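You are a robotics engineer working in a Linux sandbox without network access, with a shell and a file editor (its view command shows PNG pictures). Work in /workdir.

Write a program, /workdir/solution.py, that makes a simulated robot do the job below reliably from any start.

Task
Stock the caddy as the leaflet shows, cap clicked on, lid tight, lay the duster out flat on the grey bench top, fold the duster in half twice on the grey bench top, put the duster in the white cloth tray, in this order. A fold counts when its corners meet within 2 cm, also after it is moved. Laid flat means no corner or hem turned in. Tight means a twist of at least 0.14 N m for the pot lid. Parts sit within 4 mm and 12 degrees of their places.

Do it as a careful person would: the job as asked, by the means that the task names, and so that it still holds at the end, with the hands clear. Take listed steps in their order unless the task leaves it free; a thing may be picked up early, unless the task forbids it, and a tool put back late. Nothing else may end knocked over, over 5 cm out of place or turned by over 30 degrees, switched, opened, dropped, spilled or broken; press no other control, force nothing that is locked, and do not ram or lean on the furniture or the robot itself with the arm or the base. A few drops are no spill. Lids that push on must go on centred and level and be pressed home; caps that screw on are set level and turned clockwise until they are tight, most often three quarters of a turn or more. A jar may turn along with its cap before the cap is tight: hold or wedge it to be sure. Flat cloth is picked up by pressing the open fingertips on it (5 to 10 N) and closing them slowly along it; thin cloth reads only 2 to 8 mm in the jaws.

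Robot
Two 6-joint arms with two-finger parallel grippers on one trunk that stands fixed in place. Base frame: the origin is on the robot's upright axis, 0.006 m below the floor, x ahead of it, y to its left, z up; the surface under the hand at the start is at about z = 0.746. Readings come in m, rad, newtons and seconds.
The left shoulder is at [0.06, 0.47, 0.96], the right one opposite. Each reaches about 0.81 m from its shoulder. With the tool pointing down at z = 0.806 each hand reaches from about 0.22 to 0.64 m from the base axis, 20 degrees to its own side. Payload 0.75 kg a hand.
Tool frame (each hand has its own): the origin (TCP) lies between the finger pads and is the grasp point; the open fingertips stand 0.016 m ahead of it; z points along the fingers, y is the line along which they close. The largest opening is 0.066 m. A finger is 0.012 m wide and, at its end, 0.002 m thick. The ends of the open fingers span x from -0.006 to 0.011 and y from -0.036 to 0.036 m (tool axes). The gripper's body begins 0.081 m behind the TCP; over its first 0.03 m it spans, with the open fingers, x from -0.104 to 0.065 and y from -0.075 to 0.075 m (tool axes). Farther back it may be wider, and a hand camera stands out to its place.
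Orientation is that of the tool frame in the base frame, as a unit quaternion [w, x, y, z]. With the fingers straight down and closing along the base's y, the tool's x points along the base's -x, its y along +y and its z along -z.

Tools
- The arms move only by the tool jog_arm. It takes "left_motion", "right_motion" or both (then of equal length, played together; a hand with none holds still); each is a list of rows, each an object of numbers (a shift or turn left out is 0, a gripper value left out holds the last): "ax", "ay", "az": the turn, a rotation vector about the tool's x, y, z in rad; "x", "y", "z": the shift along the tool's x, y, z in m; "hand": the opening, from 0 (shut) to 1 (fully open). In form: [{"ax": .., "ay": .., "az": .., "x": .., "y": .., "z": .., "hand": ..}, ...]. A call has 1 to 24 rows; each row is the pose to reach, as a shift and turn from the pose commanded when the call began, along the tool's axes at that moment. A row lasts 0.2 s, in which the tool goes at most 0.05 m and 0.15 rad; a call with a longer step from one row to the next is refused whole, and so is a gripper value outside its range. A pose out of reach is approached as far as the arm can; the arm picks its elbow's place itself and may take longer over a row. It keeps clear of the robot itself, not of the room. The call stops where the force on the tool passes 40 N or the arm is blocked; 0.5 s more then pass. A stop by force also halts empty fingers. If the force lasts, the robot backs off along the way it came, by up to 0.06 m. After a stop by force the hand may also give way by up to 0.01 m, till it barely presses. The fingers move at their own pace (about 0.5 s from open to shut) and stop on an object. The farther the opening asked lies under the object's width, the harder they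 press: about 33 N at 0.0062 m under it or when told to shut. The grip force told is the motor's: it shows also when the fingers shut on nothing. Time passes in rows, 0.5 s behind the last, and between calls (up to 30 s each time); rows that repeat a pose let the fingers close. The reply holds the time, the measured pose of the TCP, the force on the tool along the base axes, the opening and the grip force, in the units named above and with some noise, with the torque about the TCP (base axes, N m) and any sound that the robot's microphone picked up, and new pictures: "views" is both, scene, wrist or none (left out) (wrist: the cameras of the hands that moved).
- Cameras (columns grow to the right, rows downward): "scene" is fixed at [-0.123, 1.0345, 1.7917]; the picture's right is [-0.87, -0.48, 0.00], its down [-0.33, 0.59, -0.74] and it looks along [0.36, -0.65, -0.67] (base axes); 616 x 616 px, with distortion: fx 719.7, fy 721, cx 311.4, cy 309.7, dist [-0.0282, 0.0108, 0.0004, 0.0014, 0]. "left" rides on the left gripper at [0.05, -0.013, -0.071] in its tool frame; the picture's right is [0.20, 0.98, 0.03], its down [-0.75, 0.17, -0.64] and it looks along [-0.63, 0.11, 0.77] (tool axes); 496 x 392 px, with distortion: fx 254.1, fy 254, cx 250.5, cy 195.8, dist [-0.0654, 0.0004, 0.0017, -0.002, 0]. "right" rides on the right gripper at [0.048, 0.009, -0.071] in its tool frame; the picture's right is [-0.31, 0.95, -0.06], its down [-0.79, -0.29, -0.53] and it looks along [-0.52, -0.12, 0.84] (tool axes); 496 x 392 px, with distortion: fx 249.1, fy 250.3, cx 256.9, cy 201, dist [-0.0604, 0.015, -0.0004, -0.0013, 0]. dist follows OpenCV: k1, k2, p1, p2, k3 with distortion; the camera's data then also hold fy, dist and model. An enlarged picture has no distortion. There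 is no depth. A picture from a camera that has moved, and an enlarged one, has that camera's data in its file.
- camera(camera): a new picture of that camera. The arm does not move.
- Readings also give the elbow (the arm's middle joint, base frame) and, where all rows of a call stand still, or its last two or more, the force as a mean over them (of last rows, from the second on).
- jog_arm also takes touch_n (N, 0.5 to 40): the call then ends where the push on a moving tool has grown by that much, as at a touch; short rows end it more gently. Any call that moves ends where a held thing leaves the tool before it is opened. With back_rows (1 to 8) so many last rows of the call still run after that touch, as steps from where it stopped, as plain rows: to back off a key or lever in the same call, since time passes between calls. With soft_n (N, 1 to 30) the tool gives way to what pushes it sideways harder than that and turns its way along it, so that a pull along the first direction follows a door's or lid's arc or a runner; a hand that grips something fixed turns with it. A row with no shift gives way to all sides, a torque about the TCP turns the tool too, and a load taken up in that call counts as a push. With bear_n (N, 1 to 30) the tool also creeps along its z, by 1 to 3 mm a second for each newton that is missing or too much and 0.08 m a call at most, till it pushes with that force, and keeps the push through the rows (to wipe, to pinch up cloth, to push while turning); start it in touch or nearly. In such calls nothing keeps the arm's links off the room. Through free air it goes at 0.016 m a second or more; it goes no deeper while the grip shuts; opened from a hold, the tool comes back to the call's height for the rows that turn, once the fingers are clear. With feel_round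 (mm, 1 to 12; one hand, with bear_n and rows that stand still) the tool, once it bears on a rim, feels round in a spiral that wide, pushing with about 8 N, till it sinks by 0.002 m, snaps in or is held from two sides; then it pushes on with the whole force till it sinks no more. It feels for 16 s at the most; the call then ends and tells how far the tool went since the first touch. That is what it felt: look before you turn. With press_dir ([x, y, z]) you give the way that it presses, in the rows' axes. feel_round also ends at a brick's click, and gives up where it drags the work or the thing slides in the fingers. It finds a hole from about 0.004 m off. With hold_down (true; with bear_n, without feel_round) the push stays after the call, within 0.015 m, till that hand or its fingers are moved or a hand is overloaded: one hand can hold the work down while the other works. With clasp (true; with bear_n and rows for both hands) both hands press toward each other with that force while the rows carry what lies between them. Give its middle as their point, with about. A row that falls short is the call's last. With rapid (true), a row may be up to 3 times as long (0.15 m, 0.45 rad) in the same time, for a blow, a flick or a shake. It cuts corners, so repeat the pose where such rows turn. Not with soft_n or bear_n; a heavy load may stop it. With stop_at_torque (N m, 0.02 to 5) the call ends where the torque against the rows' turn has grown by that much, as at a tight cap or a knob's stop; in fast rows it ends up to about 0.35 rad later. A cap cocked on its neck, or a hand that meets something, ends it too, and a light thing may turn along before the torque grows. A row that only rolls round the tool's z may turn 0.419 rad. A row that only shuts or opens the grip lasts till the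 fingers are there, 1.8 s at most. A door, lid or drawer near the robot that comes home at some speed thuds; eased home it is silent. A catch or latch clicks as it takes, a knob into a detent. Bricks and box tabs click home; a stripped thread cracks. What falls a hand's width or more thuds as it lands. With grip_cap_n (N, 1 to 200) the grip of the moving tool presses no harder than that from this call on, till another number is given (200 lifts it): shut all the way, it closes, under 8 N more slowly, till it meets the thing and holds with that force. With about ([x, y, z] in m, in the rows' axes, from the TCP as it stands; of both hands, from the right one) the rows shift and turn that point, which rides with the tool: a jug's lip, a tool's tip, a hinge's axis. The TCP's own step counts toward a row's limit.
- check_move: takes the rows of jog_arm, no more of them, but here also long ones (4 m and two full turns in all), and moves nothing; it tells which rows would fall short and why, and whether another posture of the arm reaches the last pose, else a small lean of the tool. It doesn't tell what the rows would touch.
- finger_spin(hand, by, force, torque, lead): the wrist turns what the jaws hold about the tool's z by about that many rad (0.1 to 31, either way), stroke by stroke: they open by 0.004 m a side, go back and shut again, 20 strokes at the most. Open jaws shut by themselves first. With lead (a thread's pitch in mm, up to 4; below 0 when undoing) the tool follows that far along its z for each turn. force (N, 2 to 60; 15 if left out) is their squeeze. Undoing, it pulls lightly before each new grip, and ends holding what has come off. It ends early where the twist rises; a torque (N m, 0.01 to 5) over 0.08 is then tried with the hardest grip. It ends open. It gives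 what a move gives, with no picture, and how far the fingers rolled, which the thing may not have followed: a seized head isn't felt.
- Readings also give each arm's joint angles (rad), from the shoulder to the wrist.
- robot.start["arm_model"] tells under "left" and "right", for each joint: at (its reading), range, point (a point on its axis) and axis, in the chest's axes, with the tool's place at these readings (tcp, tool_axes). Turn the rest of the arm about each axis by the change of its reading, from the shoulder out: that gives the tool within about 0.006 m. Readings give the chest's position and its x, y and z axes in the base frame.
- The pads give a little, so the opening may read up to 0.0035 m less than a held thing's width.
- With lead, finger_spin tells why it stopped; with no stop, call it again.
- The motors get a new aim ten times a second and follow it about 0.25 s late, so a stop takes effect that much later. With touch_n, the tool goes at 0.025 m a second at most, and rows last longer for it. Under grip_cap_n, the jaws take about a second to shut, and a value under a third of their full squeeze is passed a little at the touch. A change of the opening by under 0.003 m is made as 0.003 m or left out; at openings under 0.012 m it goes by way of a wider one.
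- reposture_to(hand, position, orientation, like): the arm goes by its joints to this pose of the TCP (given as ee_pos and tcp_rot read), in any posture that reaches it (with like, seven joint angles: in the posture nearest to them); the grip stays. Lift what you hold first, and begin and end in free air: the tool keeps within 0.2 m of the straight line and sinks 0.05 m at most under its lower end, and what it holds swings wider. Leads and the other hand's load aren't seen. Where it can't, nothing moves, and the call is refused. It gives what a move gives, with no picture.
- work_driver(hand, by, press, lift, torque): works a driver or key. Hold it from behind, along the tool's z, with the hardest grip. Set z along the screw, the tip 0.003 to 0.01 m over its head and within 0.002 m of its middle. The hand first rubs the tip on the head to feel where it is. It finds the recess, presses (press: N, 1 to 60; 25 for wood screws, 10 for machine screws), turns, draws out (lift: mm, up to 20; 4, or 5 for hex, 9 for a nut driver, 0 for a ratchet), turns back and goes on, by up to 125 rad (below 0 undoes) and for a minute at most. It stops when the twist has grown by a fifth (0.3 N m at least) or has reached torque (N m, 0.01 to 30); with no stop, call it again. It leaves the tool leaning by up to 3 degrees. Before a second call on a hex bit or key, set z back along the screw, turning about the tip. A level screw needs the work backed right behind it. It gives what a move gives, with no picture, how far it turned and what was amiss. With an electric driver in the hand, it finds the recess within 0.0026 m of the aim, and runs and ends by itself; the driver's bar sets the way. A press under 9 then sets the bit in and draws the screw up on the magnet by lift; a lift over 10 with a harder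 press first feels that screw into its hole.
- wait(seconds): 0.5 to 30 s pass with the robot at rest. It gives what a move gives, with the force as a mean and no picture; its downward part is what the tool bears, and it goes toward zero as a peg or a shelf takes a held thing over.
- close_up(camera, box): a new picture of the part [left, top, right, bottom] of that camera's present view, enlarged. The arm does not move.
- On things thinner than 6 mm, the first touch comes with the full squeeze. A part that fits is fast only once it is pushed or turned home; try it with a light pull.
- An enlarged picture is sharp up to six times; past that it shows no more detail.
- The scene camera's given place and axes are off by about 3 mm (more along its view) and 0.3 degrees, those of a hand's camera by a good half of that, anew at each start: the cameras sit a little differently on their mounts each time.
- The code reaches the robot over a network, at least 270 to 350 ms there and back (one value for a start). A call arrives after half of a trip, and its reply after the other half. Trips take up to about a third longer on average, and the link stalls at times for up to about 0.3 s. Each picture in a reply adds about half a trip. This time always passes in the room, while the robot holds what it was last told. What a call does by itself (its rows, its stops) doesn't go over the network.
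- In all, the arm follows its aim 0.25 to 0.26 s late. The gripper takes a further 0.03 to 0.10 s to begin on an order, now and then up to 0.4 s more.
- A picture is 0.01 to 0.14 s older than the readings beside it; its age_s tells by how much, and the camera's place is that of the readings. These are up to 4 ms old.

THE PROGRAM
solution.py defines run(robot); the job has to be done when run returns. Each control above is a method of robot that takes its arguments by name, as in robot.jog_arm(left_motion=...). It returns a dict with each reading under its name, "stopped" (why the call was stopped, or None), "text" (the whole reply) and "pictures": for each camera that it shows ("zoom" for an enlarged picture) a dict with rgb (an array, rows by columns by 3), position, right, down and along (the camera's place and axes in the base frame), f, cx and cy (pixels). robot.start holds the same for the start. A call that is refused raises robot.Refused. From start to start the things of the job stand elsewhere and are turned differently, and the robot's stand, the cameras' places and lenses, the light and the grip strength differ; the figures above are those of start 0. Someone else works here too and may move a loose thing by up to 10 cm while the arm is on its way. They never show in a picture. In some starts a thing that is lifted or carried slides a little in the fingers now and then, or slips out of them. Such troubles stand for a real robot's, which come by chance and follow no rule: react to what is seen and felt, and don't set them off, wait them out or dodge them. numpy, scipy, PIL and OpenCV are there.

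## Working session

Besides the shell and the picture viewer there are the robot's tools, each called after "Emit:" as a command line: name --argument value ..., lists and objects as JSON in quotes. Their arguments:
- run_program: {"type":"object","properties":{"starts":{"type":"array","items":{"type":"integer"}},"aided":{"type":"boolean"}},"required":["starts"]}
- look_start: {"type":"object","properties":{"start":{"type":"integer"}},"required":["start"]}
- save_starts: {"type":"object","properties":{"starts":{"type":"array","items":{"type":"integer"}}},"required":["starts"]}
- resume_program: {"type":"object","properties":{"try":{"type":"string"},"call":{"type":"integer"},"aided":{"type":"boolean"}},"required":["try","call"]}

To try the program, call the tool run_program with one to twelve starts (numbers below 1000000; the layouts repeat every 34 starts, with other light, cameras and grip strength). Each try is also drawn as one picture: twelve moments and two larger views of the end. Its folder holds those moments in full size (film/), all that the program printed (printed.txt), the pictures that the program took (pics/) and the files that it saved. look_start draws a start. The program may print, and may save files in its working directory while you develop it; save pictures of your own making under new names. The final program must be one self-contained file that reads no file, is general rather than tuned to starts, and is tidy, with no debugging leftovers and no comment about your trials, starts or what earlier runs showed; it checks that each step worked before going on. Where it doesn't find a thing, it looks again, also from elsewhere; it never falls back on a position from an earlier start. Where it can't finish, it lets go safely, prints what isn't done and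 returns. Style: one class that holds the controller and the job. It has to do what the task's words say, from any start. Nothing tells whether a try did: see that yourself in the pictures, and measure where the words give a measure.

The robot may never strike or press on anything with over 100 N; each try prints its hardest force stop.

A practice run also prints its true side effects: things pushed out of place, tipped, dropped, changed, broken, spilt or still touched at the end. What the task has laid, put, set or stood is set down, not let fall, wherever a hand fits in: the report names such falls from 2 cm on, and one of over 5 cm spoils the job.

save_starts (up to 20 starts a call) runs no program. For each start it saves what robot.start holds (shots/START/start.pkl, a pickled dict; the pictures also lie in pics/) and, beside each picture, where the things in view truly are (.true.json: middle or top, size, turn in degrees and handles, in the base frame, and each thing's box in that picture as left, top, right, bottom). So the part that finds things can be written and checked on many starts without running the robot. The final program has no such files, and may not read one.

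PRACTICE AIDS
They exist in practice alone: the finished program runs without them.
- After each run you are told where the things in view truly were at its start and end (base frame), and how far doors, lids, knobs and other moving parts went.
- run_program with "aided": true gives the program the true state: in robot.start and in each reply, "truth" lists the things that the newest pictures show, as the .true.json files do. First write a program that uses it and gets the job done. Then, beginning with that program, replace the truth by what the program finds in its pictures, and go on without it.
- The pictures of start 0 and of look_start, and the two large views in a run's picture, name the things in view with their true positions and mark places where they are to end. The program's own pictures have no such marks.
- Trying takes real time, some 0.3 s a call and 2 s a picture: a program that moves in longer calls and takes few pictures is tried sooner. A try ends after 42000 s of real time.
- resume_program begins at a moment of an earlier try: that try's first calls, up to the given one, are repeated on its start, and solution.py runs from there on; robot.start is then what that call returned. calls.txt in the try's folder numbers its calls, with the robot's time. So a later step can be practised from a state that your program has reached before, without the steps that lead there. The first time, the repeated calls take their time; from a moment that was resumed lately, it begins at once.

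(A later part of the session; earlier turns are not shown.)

```bash
cd /workdir && cat src/30_control.py src/35_plan.py
```

```text
class Job:
    """The controller of both arms and the job that they do."""

    def __init__(self, robot):
        self.robot = robot
        self.now = dict(robot.start)
        pictures = robot.start["pictures"]
        self.wide = dict(pictures)
        self.grey = {name: np.full(3, 155.0) for name in pictures}
        self.scene_frame = camera_pose(pictures["scene"])
        self.q = {hand: self.read_joints(hand) for hand in HANDS}
        self.aim = {hand: self.q[hand] - GRAVITY_LAG for hand in HANDS}
        self.going = {hand: np.zeros(6) for hand in HANDS}
        self.sag = {hand: GRAVITY_LAG for hand in HANDS}
        self.stand = {hand: np.eye(4) for hand in HANDS}
        self.zero = {hand: np.zeros(6) for hand in HANDS}
        self.mount = {hand: inverse(self.tool(hand)) @ camera_pose(pictures[hand]) for hand in HANDS}
        self.told_mount = dict(self.mount)
        self.level = BENCH_HEIGHT
        self.bench = None
        self.place = {}
        self.seated = []
        self.held = {hand: None for hand in HANDS}
        self.lost = {}
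        self.stocker = "left"

    # ------------------------------------------------------------ readings

    def call(self, control, **arguments):
        reply = getattr(self.robot, control)(**arguments)
        self.now.update(reply)
        for hand in HANDS:
            if hand + "_ee_pos" in reply:
                self.q[hand] = self.read_joints(hand)
        return reply

    def read_joints(self, hand):
        """The joint readings, sharpened by the tool's position, which is told more finely."""
        q = np.array(self.now[hand + "_joint angles"])[JOINTS]
        rates = joint_rates(hand, q)[3:]
        miss = np.array(self.now[hand + "_ee_pos"]) - forward(hand, q)[:3, 3]
        return q + rates.T @ np.linalg.solve(rates @ rates.T + 0.1 * np.eye(3), miss)

    @staticmethod
    def sharpen(hand, q, tool):
        """The joint readings near q that give this reading of the tool's pose."""
        weights = np.repeat([0.3, 1.0], 3)
        here = inverse(forward(hand, q))
        rates = np.array([six_of(here @ forward(hand, q + 1e-5 * step)) for step in np.eye(6)]) * weights / 1e-5
        return q + np.linalg.solve(rates @ rates.T + 1e-4 * np.eye(6), rates @ (six_of(here @ tool) * weights))

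    def tool(self, hand, q=None):
        """Where the tool truly is, now or at these joint readings."""
        return self.stand[hand] @ forward(hand, (self.q[hand] if q is None else q) + self.zero[hand])

    def posture(self, hand, tool):
        """The joint readings at which the tool truly has this pose."""
        return backward(hand, inverse(self.stand[hand]) @ tool) - self.zero[hand]

    def width(self, hand):
        return self.now[hand + "_grip_width"]

    def force(self, hand):
        return np.array(self.now[hand + "_wrist_force"])

    # ------------------------------------------------------------ motion

    def lead(self, hand, path):
        """Aims that run ahead of a joint path by what gravity and friction will hold each joint back."""
        anchor, aims = self.q[hand], []
        for q in path:
            moved = ((q - anchor) * self.going[hand] > 0) | (np.abs(q - anchor) > 0.35 * FRICTION_LAG)
            self.going[hand] = np.where(moved, np.sign(q - anchor), self.going[hand])
            anchor = np.where(moved, q, anchor)
            aims.append(q - self.sag[hand] + self.going[hand] * FRICTION_LAG)
        return np.array(aims)

    def strain(self, hand, q, force):
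        """How far the aims must lie beyond a posture for the fingers to push straight down."""
        return -force * joint_rates(hand, q + self.zero[hand], PADS)[5] / STIFFNESS

    def play(self, aims, widths=None, **options):
        """Send joint aims for one or both arms as rows; gives the last reply."""
        aims = {hand: np.clip(path, JOINT_LOW - JOINT_SPARE, JOINT_HIGH + JOINT_SPARE) for hand, path in aims.items()}
        count = max(len(path) for path in aims.values())
        frames = {hand: [forward(hand, q) for q in [self.aim[hand], *path] + [path[-1]] * (count - len(path))]
                  for hand, path in aims.items()}
        rows = {hand: [] for hand in aims}
        for i in range(count):
            steps = [six_of(inverse(path[i]) @ path[i + 1]) for path in frames.values()]
            pieces = int(max(max(length(step[:3]) / 0.148, length(step[3:]) / 0.049) for step in steps)) + 1
            for hand, path in frames.items():
                opening = (widths or {}).get(hand)
                opening = opening if opening is None else np.broadcast_to(opening, count)[i]
                rows[hand] += [(between(path[i], path[i + 1], (k + 1) / pieces), opening) for k in range(pieces)]
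        origin = {hand: path[0] for hand, path in frames.items()}
        total = len(next(iter(rows.values())))
        for chunk in np.array_split(np.arange(total), -(-total // 24)):
            motions = {}
            for hand in aims:
                motions[hand + "_motion"] = [self.row(inverse(origin[hand]) @ rows[hand][i][0], rows[hand][i][1])
                                             for i in chunk]
                origin[hand] = rows[hand][chunk[-1]][0]
            reply = self.call("jog_arm", **motions, **options)
            reply["whole"] = not reply["stopped"] and "out of reach" not in reply["text"]
            if not reply["whole"]:
                break
        for hand, path in aims.items():
            self.aim[hand] = np.array(path[-1])
            if not reply["whole"]:
                self.aim[hand], self.sag[hand], self.going[hand] = self.q[hand], GRAVITY_LAG, np.zeros(6)
        return reply

    @staticmethod
    def row(step, opening=None):
        row = dict(zip(("ax", "ay", "az", "x", "y", "z"), map(float, six_of(step))))
        if opening is not None:
            row["hand"] = float(np.clip(opening / OPENING, 0, 1))
        return row

    def follow(self, paths, widths=None, touching=False):
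        """Move one or both arms along joint paths; in free air, learn how far they sag."""
        if any(q[1] > JOINT_HIGH[1] + 0.1 or q[2] < JOINT_LOW[2] - 0.2 for path in paths.values() for q in path):
            raise RuntimeError("a way leads out of reach")
        reply = self.play({hand: self.lead(hand, path) for hand, path in paths.items()}, widths)
        if reply["stopped"]:
            raise RuntimeError(reply["stopped"])
        if reply["whole"] and not touching:
            for hand in paths:
                sag = self.q[hand] - self.aim[hand] + self.going[hand] * FRICTION_LAG
                self.sag[hand] = sag - 0.5 * np.clip(sag - self.sag[hand], -0.005, 0.005)
                if (np.abs(sag - GRAVITY_LAG) > 0.025 + GRAVITY_LAG).any():
                    self.note('RESYNC', hand, sag * 1000)  #D
                    self.aim[hand], self.sag[hand] = self.aim[hand] + sag - GRAVITY_LAG, GRAVITY_LAG

    @staticmethod
    def eased(rows):
        """The parts of a way that its rows reach, with a soft start and end."""
        steps = np.r_[0.5, np.ones(max(0, int(np.ceil(rows - 1.25)))), 0.55, 0.2]
        return np.cumsum(steps) / steps.sum()

    def joint_path(self, hand, start, end, step=0.045):
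        frames = [forward(hand, q) for q in np.linspace(start, end, 7)]
        moves = np.array([six_of(inverse(a) @ b) for a, b in zip(frames, frames[1:])])
        rows = max(6 * length(moves[:, :3]).max() / 0.14, 6 * length(moves[:, 3:]).max() / step,
                   np.abs(end - start).max() / 0.25)
        return [start + part * (end - start) for part in self.eased(rows)]

    def straight_path(self, hand, start, end, step=0.02):
        move = six_of(inverse(start) @ end)
        rows = max(length(move[:3]) / 0.12, length(move[3:]) / step)
        return [self.posture(hand, between(start, end, part)) for part in self.eased(rows)]

    def slide(self, hand, goal, step=0.02, width=None, touching=False):
        self.follow({hand: self.straight_path(hand, self.tool(hand), goal, step)}, {hand: width}, touching)

    def approach(self, hand, goal, gaps, way=-UP):
        """Near a pose by stages, so that the arm learns its lag without turning back."""
        for gap in gaps:
            self.slide(hand, shifted(goal, -gap * way), 0.012)
            if length(self.tool(hand)[:3, 3] - goal[:3, 3] + gap * way) > 0.018:
                raise RuntimeError("something is in the hand's way")

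    def set_jaws(self, hand, width):
        return self.play({hand: [self.aim[hand]]}, {hand: width})

    def stir(self, hand, radius):
        """Swing the fingertips once round by the wrist alone."""
        tool = forward(hand, self.aim[hand])
        wrist = carry(tool, -HAND_LENGTH * UP)
        swings = radius / (HAND_LENGTH + 0.03) * heading(np.arange(10) * 0.7 + 900 * radius)
        self.play({hand: [backward(hand, hinge(turn(way), wrist) @ tool) for way in swings] + [self.aim[hand]]})

    def push(self, hand, force):
        """Push straight down for a moment; gives what was heard."""
        aim, strain = self.aim[hand], self.strain(hand, self.q[hand], force)
        parts = np.r_[np.linspace(0, 1, int(force / 3) + 2)[1:], 1, 1, 0.5, 0]
        return self.play({hand: aim + np.outer(parts, strain)})["text"]


    # ------------------------------------------------------------ keeping clear

    def clearance(self, hand, q, width=OPENING, skip=(), load=None):
        """How near an arm and its load come to the bench and the things on it."""
        tool = self.tool(hand, q)
        points = carry(tool, hand_points(width))
        load = load or self.held[hand]
        if load:
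            points = np.vstack([points, carry(tool @ load[1], body_points(load[0]))])
            skip = (*skip, load[0])
        forearm = self.arm_spine(hand, q)[8:14]
        girth = np.r_[np.zeros(len(points)), np.full(len(forearm), 0.04)]
        points = np.vstack([points, forearm[:, :3]])
        gaps = [distance_to(name, frame, points) for name, frame in self.place.items() if name not in skip]
        if "bench" not in skip:
            gaps.append(points[:, 2] - self.level)
        return (np.min(gaps, 0) - girth).min()

    def arm_gap(self, postures):
        left, right = (self.arm_spine(hand, postures[hand]) for hand in HANDS)
        return (length(left[:, None, :3] - right[:, :3]) - left[:, 3:] - right[:, 3]).min()

    def route(self, hand, goal):
        """A joint path to a posture: straight if that is clear, else by way of raised ones."""
        start = self.q[hand]
        wanted = min(0.04, 0.8 * self.clearance(hand, start), 0.8 * self.clearance(hand, goal))

        def raised(q, height, drawn):
            tool = self.tool(hand, q)
            back = unit(flat(SHOULDER[hand] - tool[:3, 3])) * drawn
            lifted = shifted(tool, max(0.0, self.level + height - tool[2, 3]) * UP + back)
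            return np.clip(self.posture(hand, lifted), JOINT_LOW, JOINT_HIGH)

        detours = [[]] + [[raised(start, height, 0.0), raised((start + goal) / 2, height, drawn),
                           raised(goal, height, 0.0)] for drawn in (0.0, 0.12) for height in (0.2, 0.28, 0.36)]
        options = []
        for detour in detours:
            stops = [start, *detour, goal]
            path = [q for a, b in zip(stops, stops[1:]) if np.abs(a - b).max() > 0.003
                    for q in self.joint_path(hand, a, b)] or [goal]
            options.append((min(self.clearance(hand, q) for q in path), path))
            if options[-1][0] >= wanted:
                break
        return max(options, key=lambda option: option[0])[1]

    def make_room(self, hand, postures, watch=None):
        """Take the other arm away if it is near these postures or hides the points to watch."""
        other = OTHER[hand]
        near = min(self.arm_gap({hand: q, other: self.q[other]}) for q in postures) < 0.04
        if near or (watch is not None and self.hidden(other, self.q[other], watch) > 0):
            spines = np.vstack([self.arm_spine(hand, q)[:, :3] for q in postures])
            self.follow({other: self.route(other, self.resting_posture(other, watch, spines))})

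    def travel(self, hand, goal, width=None):
        path = self.route(hand, goal)
        self.make_room(hand, path)
        self.follow({hand: path}, {hand: width})

    def park(self, points):
        """Take both arms out of the scene camera's way to some points."""
        goals = {hand: self.resting_posture(hand, points) for hand in HANDS}
        paths = {hand: self.route(hand, q) for hand, q in goals.items() if np.abs(q - self.q[hand]).max() > 0.05}
        if paths:
            self.follow(paths)

    def within_reach(self, hand, rotation, tips, level_jaws=False):
        """The pose with the fingertips at a place, leaned outward as far as the arm needs it."""
        tool = pose(rotation, tips - rotation @ TIPS)
        axis = np.cross(unit(flat(tips - SHOULDER[hand])), UP)
        if level_jaws:
            axis = rotation[:, 1] * np.sign(rotation[:, 1] @ axis)

        def strained(lean):
            q = self.posture(hand, hinge(turn(axis * lean), tips) @ tool)
            return q[1] > JOINT_HIGH[1] - 0.02 or q[2] < 0.68 or q[4] > 1.85

        lean = 0.0
        if strained(lean):
            for step in 0.6 * 0.5 ** np.arange(9):
                lean += step * strained(lean + step)
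        return hinge(turn(axis * lean), tips) @ tool
```

```bash
cd /workdir && sed -n 80,112p src/20_vision.py; cat src/40_look.py src/50_find.py
```

```text
def match_pattern(chart, grid, pattern, half, yaws, allowed=True):
    """For each yaw the best place of a level pattern in a chart: (score, pose), the best first."""
    local = level_grid(np.zeros(3), half, grid[0, 1, 0] - grid[0, 0, 0])
    found = []
    for yaw in yaws:
        x, y, _ = np.moveaxis(local @ about_z(yaw), -1, 0)
        weights = pattern(x, y).astype(np.float32)
        score = cv2.filter2D(chart.astype(np.float32), -1, weights / weights[weights > 0].sum(),
                             borderType=cv2.BORDER_CONSTANT)
        best = np.unravel_index((score + 9 * allowed).argmax(), score.shape)
        found.append((score[best], pose(about_z(yaw), grid[best])))
    return sorted(found, key=lambda entry: -entry[0])


def outside_box(x, y, size):
    return np.maximum(np.abs(x) - size[0] / 2, np.abs(y) - size[1] / 2)


def caddy_pattern(x, y):
    out = outside_box(x, y, CADDY_SIZE)
    holes = np.any([np.hypot(x - a, y - b) < r for a, b, r in HOLES.values()], 0)
    return np.where(holes, -2.0, np.where(out < 0, 1.0, -0.8 * (out < 0.012)))


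def slab_pattern(x, y, size):
    out = outside_box(x, y, size)
    return np.where(out < 0, 1.0, -1.0 * (out < 0.2 * min(size[:2])))


def bench_pattern(x, y):
    out = outside_box(x, y, BENCH_SIZE)
    return np.where(out < 0, 1.0 * (out > -0.06), -1.0 * (out < 0.04) * (y < 0.2))
    # ------------------------------------------------------------ cameras

    def camera_frame(self, camera):
        return self.scene_frame if camera == "scene" else self.tool(camera) @ self.mount[camera]

    def wide_pixels(self, camera, points, frame=None):
        """Where points show in a camera's plain picture."""
        wide = self.wide[camera]
        seen = carry(inverse(self.camera_frame(camera) if frame is None else frame), points)
        slopes = np.clip(seen[:, :2] / np.maximum(seen[:, 2:], 1e-3), -1.5, 1.5)
        slopes *= 1 + wide.get("dist", [0.0])[0] * (slopes ** 2).sum(1, keepdims=True)
        return slopes * wide["f"] + [wide["cx"], wide["cy"]]

    def look(self, camera, points=None, margin=6):
        """A new view of a camera: all of it, or enlarged on some points."""
        if points is None:
            picture = self.call("camera", camera=camera)["pictures"][camera]
        else:
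            size = np.array(self.wide[camera]["rgb"].shape[1::-1])
            pixels = np.clip(self.wide_pixels(camera, points), 0, size)
            half = np.clip(np.ptp(pixels, axis=0) / 2 + margin, size / 12, size / 2 - 1)
            middle = np.clip((pixels.min(0) + pixels.max(0)) / 2, half, size - 1 - half)
            box = [int(value) for value in np.r_[middle - half, middle + half]]
            picture = self.call("close_up", camera=camera, box=box)["pictures"]["zoom"]
        if camera == "scene":
            return make_view(picture, self.scene_frame, self.grey[camera])
        tool = camera_pose(picture) @ inverse(self.told_mount[camera])
        self.q[camera] = self.sharpen(camera, self.q[camera], tool)
        return make_view(picture, self.camera_frame(camera), self.grey[camera])

    def balance(self, camera, view, centre):
        """Correct a camera's white balance by the bench round a place."""
        colours = sample(view["image"], project(view, level_grid(centre, 0.22, 0.008))).reshape(-1, 3)
        value = colours.mean(1)
        plain = (value > 0.4) & (np.ptp(colours, axis=1) < 0.35 * value)
        if plain.sum() > 60:
            self.grey[camera] = self.grey[camera] * np.percentile(colours[plain], 60, axis=0)

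    def gaze(self, hand):
        """The direction, in tool axes, in which the hand's camera sees past the fingers."""
        tips = unit(TIP * UP - self.mount[hand][:3, 3])
        return about_y(0.2) @ unit(tips * [1, 0, 1])

    def viewing_pose(self, hand, target, rotation, distance):
        return pose(rotation, target - rotation @ (self.gaze(hand) * distance + self.mount[hand][:3, 3]))

    def arm_spine(self, hand, q):
        """Points along an arm, with the radius that it has there."""
        elbow, tool = arm_frames(hand, q + self.zero[hand])
        wrist, body = carry(tool, [[0, 0, -HAND_LENGTH], [-0.02, 0, -0.1]])
        links = [(SHOULDER[hand] - 0.12 * UP, elbow, 0.06), (elbow, wrist, 0.055), (wrist, body, 0.09),
                 (body, tool[:3, 3], 0.045)]
        return np.vstack([np.c_[np.linspace(a, b, 7), np.full(7, radius)] for a, b, radius in links])

    def hidden(self, hand, q, points):
        """The share of some points that an arm would hide from the scene camera."""
        spine = self.arm_spine(hand, q)
        gaps = segment_gap(spine[:, None, :3], self.scene_frame[:3, 3], np.asarray(points)[None])
        return (gaps < spine[:, 3:]).any(0).mean()

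    def resting_posture(self, hand, points=None, away_from=None):
        """A raised posture near the present one that hides little and leaves room for the other arm."""
        options = []
        for inward, reach in itertools.product(np.arange(-1.75, 0.6, 0.25), (0.22, 0.34, 0.46)):
            way = SENSE[hand] * inward
            q = backward(hand, pose(pointing_down(way), SHOULDER[hand] + reach * heading(way) + 0.11 * UP))
            cost = 0.02 * np.abs(q - self.q[hand])[:3].sum()
            if points is not None:
                cost += self.hidden(hand, q, points)
            if away_from is not None:
                spine = self.arm_spine(hand, q)
                cost += 20 * max(0.0, 0.2 - (length(spine[:, None, :3] - away_from).min(1) - spine[:, 3]).min())
            options.append((cost, q))
        return min(options, key=lambda option: option[0])[1]

    # ------------------------------------------------------------ calibration

    def caddy_corners(self, frame=None, margin=0.0):
        frame = self.place["caddy"] if frame is None else frame
        return carry(frame, box_corners(np.array(CADDY_SIZE) + [2 * margin, 2 * margin, 0]))

    @staticmethod
    def caddy_fits(view, frame, share):
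        """Whether the share of the caddy's outline that was found is most of what shows of it."""
        points = carry(frame, np.vstack([edge[0] for edge in caddy_outline(None)]))
        blue = cv2.dilate(tint(view, "blue"), np.ones((5, 5)))
        return share > max(0.1, 0.6 * (sample(blue, project(view, points)) > 0.4).mean())

    def search_caddy(self):
        """The caddy's pose as the scene camera sees it, with the fit's information, or None."""
        view = self.look("scene")
        grid = level_grid(np.array([0.45, 0.0, self.level + CADDY_SIZE[2]]), 0.9, 0.004)[:, 90:-90]
        chart = sample(np.minimum(tint(view, "blue"), 1), project(view, grid))
        tried, found = [], []
        for _, top in match_pattern(chart, grid, caddy_pattern, 0.125, np.arange(72) * np.pi / 36):
            guess = shifted(top, -CADDY_SIZE[2] * UP)
            if any(np.abs(self.caddy_corners(guess) - corners).max() < 0.05 for corners in tried):
                continue
            tried.append(self.caddy_corners(guess))
            view = self.look("scene", self.caddy_corners(guess, 0.015))
            frame, shares, information = align_caddy(view, guess)
            self.note('search_caddy', shares, self.caddy_fits(view, frame, shares[0]), frame[:3, 3])  #D
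            if shares[0] > 0.55 - 0.04 * len(self.seated) and self.caddy_fits(view, frame, shares[0]) and frame[2, 2] > 0.98:
                found.append((shares[0], frame, information))
            if len(tried) == 4 or shares[0] > 0.8:
                break
        return max(found, key=lambda entry: entry[0])[1:] if found else None

    def move_caddy(self, frame):
        self.place["caddy"] = pose(about_z(bearing(frame[:, 0])), flat(frame[:3, 3]) + self.level * UP)
        for name in self.seated:
            self.place[name] = self.seat(name)

    def refind_caddy(self):
        """Look for the caddy again; gives how far it has moved."""
        before = self.caddy_corners()
        for margin in (0.08, 0.02, 0.16):
            self.park(np.vstack([before, self.caddy_corners(margin=margin)]))
            found = self.search_caddy()
            if found:
                self.move_caddy(found[0])
                view = self.look("scene", self.caddy_corners(margin=0.015))
                self.move_caddy(fit_pose([view], caddy_outline, self.place["caddy"], [0, 0, 0.05, 0.01, 0.01, 0],
                                         (0.008, 0.004, 0.002, 0.001))[0])
                return length(self.caddy_corners() - before).max()
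        raise RuntimeError("the caddy was not found")

    def find_caddy(self):
        """Find the caddy, and level the scene camera and take the bench's height by it."""
        middle = np.array([0.45, 0.1, self.level])
        area = level_grid(middle, 0.5, 0.05)[:, 6:-5].reshape(-1, 3)
        for points in (area, area[area[:, 1] > 0.2], area[area[:, 1] < 0.2]):
            self.park(points)
            self.balance("scene", self.look("scene"), middle)
            found = self.search_caddy()
            if found:
                break
        else:
            raise RuntimeError("the caddy was not found")
        seen, information = inverse(self.scene_frame) @ found[0], found[1]
        told = camera_pose(self.wide["scene"])
        root = np.linalg.cholesky(information).T

        def unpack(x):
            return told @ nudge(x[:6]), pose(about_z(bearing(found[0][:, 0]) + x[6]), found[0][:3, 3] + x[7:])

        def misfit(x):
            camera, caddy = unpack(x)
            return np.r_[root @ six_of(inverse(camera @ seen) @ caddy), x[:3] / 0.004, x[3:6] / 0.003]

        self.scene_frame, self.place["caddy"] = unpack(least_squares(misfit, np.zeros(10), x_scale=0.003).x)
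        self.level = self.place["caddy"][2, 3]
        self.stocker = self.nearer_hand(self.place["caddy"][:3, 3])

    def find_bench(self):
        view = self.look("scene")
        grid = level_grid(np.array([0.55, 0.0, self.level]), 1.1, 0.01)
        pixels = project(view, grid)
        pale = np.maximum(tint(view, "grey"), ramp(view["hsv"][..., 2], 0.7, 0.9)).astype(np.float32)
        chart = (sample(pale, pixels) - 0.5) * in_picture(view, pixels, 6)
        allowed = (np.abs(grid[..., 0] - 0.55) < 0.25) & (np.abs(grid[..., 1]) < 0.6)
        self.bench = match_pattern(chart, grid, bench_pattern, 0.75, np.arange(-2.5, -0.6, 0.025), allowed)[0][1]

    def bench_margin(self, spots):
        """How far places lie inside the bench's edges."""
        x, y, _ = np.moveaxis(carry(inverse(self.bench), spots), -1, 0)
        return np.minimum(-outside_box(x, y, BENCH_SIZE) - 0.01, spots[..., 0] - PLATFORM_EDGE)

    def calibration_postures(self, hand, count):
        """Raised postures, as unlike each other as can be, from which the hand sees the caddy."""
        random = np.random.default_rng(0)
        target = carry(self.place["caddy"], CADDY_SIZE[2] * UP)
        way, far = bearing(target - SHOULDER[hand]), length(flat(target - SHOULDER[hand]))
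        blocker = self.arm_spine(OTHER[hand], self.q[OTHER[hand]])
        options = []
        for _ in range(2500):
            rotation = pointing_down(way + random.uniform(-1.7, 1.7), random.uniform(0, 1.2),
                                     way + random.uniform(-2.2, 2.2))
            tool = self.viewing_pose(hand, target, rotation, random.uniform(0.3, max(0.5, far - 0.2)))
            q = self.posture(hand, tool)
            eye = carry(tool, self.mount[hand][:3, 3])
            if (joint_room(q) > 0.12 and abs(q[3]) < 1.3 and abs(q[5]) < 1.9 and unit(eye - target)[2] > 0.42
                    and self.clearance(hand, q) > 0.07 and tool[2, 3] > self.level + 0.21
                    and (segment_gap(blocker[:, :3], eye, target) > blocker[:, 3] + 0.05).all()):
                options.append(q)
        if len(options) < count:
            return []
        options = np.array(options)
        spread = options * [2.0, 2.0, 1.5, 1.0, 1.5, 0.8]
        chosen = [length(options - self.q[hand]).argmin()]
        while len(chosen) < count:
            chosen.append(length(spread[:, None] - spread[chosen]).min(1).argmax())
        tour = [chosen.pop(0)]
        while chosen:
            tour.append(chosen.pop(np.abs(options[chosen] - options[tour[-1]]).max(1).argmin()))
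        return options[tour]

    def calibrate(self, hand):
        """Find how an arm stands, where its joints' zeros lie and how its camera sits."""
        mount, sightings = self.told_mount[hand], []
        spread = np.array([0.005, 0.005, 0.02, 0.008, 0.008, 0.004, 0.008, 0.008, 0.05, 0.04, 0.05,
                           0.002, 0.002, 0.002, 0.0015, 0.0015, 0.002])

        def adopt(x):
            x = x * spread
            self.stand[hand] = shifted(hinge(turn(x[:3]), SHOULDER[hand]), x[3:6])
            self.zero[hand], self.mount[hand] = np.r_[0.0, x[6:11]], mount @ nudge(x[11:])

        def misfit(x):
            adopt(x)
            return np.concatenate([root @ six_of(inverse(self.tool(hand, q) @ self.mount[hand] @ seen) @ caddy)
                                   for q, seen, root, caddy in sightings] + [x])

        x = np.zeros(len(spread))
        adopt(x)
        for q in self.calibration_postures(hand, 7):
            self.travel(hand, q)
            if len(sightings) < 2:
                self.balance(hand, self.look(hand), self.place["caddy"][:3, 3] - 0.1 * EX)
            view = self.look(hand, self.caddy_corners(), 14 if len(sightings) > 1 else 34)
            frame, shares, information = align_caddy(view, self.place["caddy"])
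            self.note('calib', hand, shares, (frame - self.place["caddy"])[:3, 3] * 1000)  #D
            if shares[0] > 0.55:
                doubt = np.linalg.inv(information) + np.diag([5e-4] * 3 + [2e-4] * 3) ** 2
                sightings.append((self.q[hand], inverse(view["frame"]) @ frame,
                                  np.linalg.cholesky(np.linalg.inv(doubt)).T, self.place["caddy"]))
                x = least_squares(misfit, x, loss="soft_l1", f_scale=3.0, max_nfev=12).x
                adopt(x)
        self.note('calibrated', hand, len(sightings), np.degrees(self.zero[hand]), x, np.abs(misfit(x)[:-17]).max(initial=0))  #D
        return len(sightings) >= 4

    # ------------------------------------------------------------ finding things

    def work_area(self, cell):
        spots = level_grid(np.array([0.48, 0.0, self.level]), 0.85, cell).reshape(-1, 3)
        reach = np.min([length(flat(spots - SHOULDER[hand])) for hand in HANDS], 0)
        return spots[(reach < 0.86) & (spots[:, 0] > 0.1)]

    def extent(self, name, frame=None, margin=0.0):
        """The corners of a box round a thing."""
        frame = self.place[name] if frame is None else frame
        if name == "leaflet":
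            return carry(frame, box_corners((LEAFLET_WIDTH + 2 * margin, 0.146 + 2 * margin, 0.27)) + [0, 0.073, 0])
        size = BOXES[name] if name in BOXES else (2 * RADIUS[name], 2 * RADIUS[name], HEIGHT[name])
        return carry(frame, box_corners(np.array(size) + [2 * margin, 2 * margin, 0]))

    def on_leaflet(self, view, points):
        """Whether points show against the leaflet, whose prints look like the things."""
        if "leaflet" not in self.place:
            return np.zeros(len(points), bool)
        local = inverse(self.place["leaflet"])
        eye, points = carry(local, view["eye"]), carry(local, points)
        normal = np.cross(EX, unit(LEAFLET_RISE))
        hits = eye + (points - eye) * (eye @ normal / np.maximum((eye - points) @ normal, 1e-6))[:, None]
        return (np.abs(hits[:, 0]) < LEAFLET_WIDTH / 2) & (hits[:, 2] > 0) & (points @ normal < 0.01)

    def guesses(self, name, view, centres):
        """Likely poses of a thing that stands on the bench."""
        outline = outline_of(name)
        if name == "leaflet":
            probe = np.array([0.03, -0.13, 0.06])
        else:
            probe = self.extent(name, np.eye(4))[0, 2] * (0.32 if name in ("can", "oil") else 1.0) * UP
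            centres = centres[~self.on_leaflet(view, centres + probe) & (self.bench_margin(centres) > 0)]
            if name in BOXES and "duster" in self.place:
                centres = centres[length(centres - self.place["duster"][:3, 3]) > 0.13]
        colour = cv2.dilate(tint(view, outline(EX + UP)[0][2]), np.ones((3, 3) if name in BANDS else (25, 25)))
        front = RADIUS[name] * unit(flat(view["eye"] - centres)) if name in ("can", "oil") else 0.0
        centres = centres[sample(colour, project(view, centres + probe + front)) > 0.15]
        if not len(centres):
            return []
        if name in BANDS:
            return likely_poses(view, outline, centres, [0.0], 0.003)
        if name == "leaflet":
            return likely_poses(view, outline, centres, np.arange(-2.5, -0.6, 0.1), 0.008)
        size = BOXES[name]
        grid = level_grid(centres.mean(0) + 0.8 * probe, np.abs(centres - centres.mean(0)).max() + size[0], 0.005)
        chart = sample(np.minimum(tint(view, outline(UP)[0][2]), 1), project(view, grid))
        chart *= ~self.on_leaflet(view, grid.reshape(-1, 3)).reshape(chart.shape)
        allowed, found = np.zeros(chart.shape, bool), []
        allowed[tuple(np.round((centres - grid[0, 0])[:, 1::-1] / 0.005).astype(int).T)] = True
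        for _ in range(3):
            score, top = match_pattern(chart, grid, lambda x, y: slab_pattern(x, y, size), 0.7 * max(size) + 0.02,
                                       np.arange(0, np.pi, 0.1), allowed)[0]
            found.append((score, shifted(top, -0.8 * probe)))
            chart *= length(grid - top[:3, 3]) > 0.7 * max(size)
        return found

    def confirm(self, name, camera, guess, doubt=0.02):
        """Look closely where a thing is thought to stand; gives how well it fits, and its pose."""
        view = self.look(camera, self.extent(name, guess, doubt))
        found = self.guesses(name, view, level_grid(guess[:3, 3], doubt, 0.002 if name in BANDS else 0.005).reshape(-1, 3))
        if not found:
            return 0.0, guess
        small = name in BANDS
        frame, shares, _ = fit_pose([view], outline_of(name), found[0][1], [0, 0, 0.1 * (not small), 0.01, 0.01, 0],
                                    (0.004, 0.002, 0.001) if small else (0.012, 0.007, 0.004))
        self.note('confirm', name, camera, found[0][0], shares[0], frame[:3, 3] * 1000, np.degrees(bearing(frame[:, 0])), self.miss(name, frame))  #D
        self.draw(view, outline_of(name), frame, name)  #D
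        return (shares[0] if small else found[0][0]), frame

    def search_duster(self, view):
        grid = level_grid(np.array([0.48, 0.0, self.level + 0.015]), 0.85, 0.005)
        chart = sample(tint(view, "cloth"), project(view, grid)) * (self.bench_margin(grid) > -0.02)
        chart = cv2.GaussianBlur(chart * ~self.on_leaflet(view, grid.reshape(-1, 3)).reshape(chart.shape), (0, 0), 11)
        self.note('duster', chart.max(), self.miss('duster', pose(np.eye(3), grid.reshape(-1, 3)[chart.argmax()])))  #D
        if chart.max() > 0.55:
            self.place["duster"] = pose(self.bench[:3, :3], grid.reshape(-1, 3)[chart.argmax()] - 0.015 * UP)

    def shows_other(self, name, view, frame):
        """Whether a thing at this pose would show where another of a like colour is known to be."""
        line = self.extent(name, frame).mean(0) - view["eye"]
        points = view["eye"] + np.outer((self.level + np.linspace(0, 0.08, 17) - view["eye"][2]) / line[2], line)
        return any(distance_to(other, self.place[other], points).min() < 0.003
                   for group in LOOK_ALIKES if name in group for other in group if other != name and other in self.place)

    def search(self, name, camera, view):
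        """Look for a thing all over a view, and note its place if it is there."""
        if name == "duster":
            return self.search_duster(view)
        guesses = [(score * (0.55 if self.shows_other(name, view, guess) else 1.0), guess)
                   for score, guess in self.guesses(name, view, self.work_area(0.004 if name in BANDS else 0.008))]
        best = (0.0, None)
        for score, guess in sorted(guesses, key=lambda entry: -entry[0])[:3]:
            if score > (0.4 if name in BANDS else 0.25) and best[0] < 0.72:
                best = max(best, self.confirm(name, camera, guess), key=lambda entry: entry[0])
                self.note('   first', score)  #D
        if best[0] > {"pot": 0.7, "can": 0.55}.get(name, 0.6 if name in BANDS else 0.3):
            self.place[name] = best[1]

    def hover(self, hand, target, distance, yaw=0.0, lean=0.0):
        """Bring a hand's camera over a place, as nearly from above as the arm allows."""
        for more in np.arange(0, 1.3, 0.1):
            way = bearing(target - SHOULDER[hand])
            q = self.posture(hand, self.viewing_pose(hand, target, pointing_down(way + yaw, lean + more, way),
                                                     distance * (1 + 0.4 * more)))
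            if joint_room(q) > 0.05 and self.clearance(hand, q) > 0.03:
                self.travel(hand, q, OPENING)
                return True
        return False

    def nearer_hand(self, place):
        return min(HANDS, key=lambda hand: length(place - SHOULDER[hand]))

    def outlooks(self, near):
        """Ever new views of the bench, as (camera, view), beginning near a place."""
        area = self.work_area(0.05)
        area = area[(self.bench_margin(area) > 0) & (area[:, 0] < 0.72)]
        nearness = 0.12 + np.exp(-(length(area - near) / 0.25) ** 2)
        self.park(np.repeat(area, np.round(8 * nearness).astype(int), 0))
        yield "scene", self.look("scene")
        spot = near
        for count in itertools.count():
            hand = self.nearer_hand(spot)
            if not self.held[hand] and self.hover(hand, spot, 0.34, 0.6 * (count % 3 - 1)):
                yield hand, self.look(hand)
            nearness *= 1 - 0.9 * np.exp(-(length(area - spot) / 0.17) ** 2)
            spot = area[(np.exp(-(length(area[:, None] - area) / 0.12) ** 2) @ nearness).argmax()]
            if count > 30:
                return

    def survey(self, names, near, limit=9):
        """Look for things that stand on the bench until all are found."""
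        for name in names:
            self.place.pop(name, None)
        for camera, view in itertools.islice(self.outlooks(near), limit):
            for name in names:
                if name not in self.place:
                    self.search(name, camera, view)
            if all(name in self.place for name in names):
                break

    def find_bars(self, names, near):
        """Look from two sides for bars that lie near a place."""
        hand, views = self.nearer_hand(near), []
        centre = flat(near) + (self.level + 0.014) * UP
        for yaw in (-0.7, 0.7):
            if self.hover(hand, centre, 0.31, yaw):
                views.append(self.look(hand, centre + 0.17 * heading(np.arange(8) * np.pi / 4)))
        for name in names:
            guesses = [frame for view in views for score, frame in lying_poses(view, name, centre, 0.14) if score > 0.2]
            score, frame = max((polish(views, outline_of(name), guess, [0.06, 0.06, 0.1, 0.003, 0.006, 0.003],
                                       0.05 * UP) for guess in guesses), key=lambda entry: entry[0], default=(0, None))
            self.note('bar', name, score, frame is not None and self.miss(name, frame))  #D
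            if score > (0.46 if name == "stone" else 0.33):
                self.place[name] = frame
```

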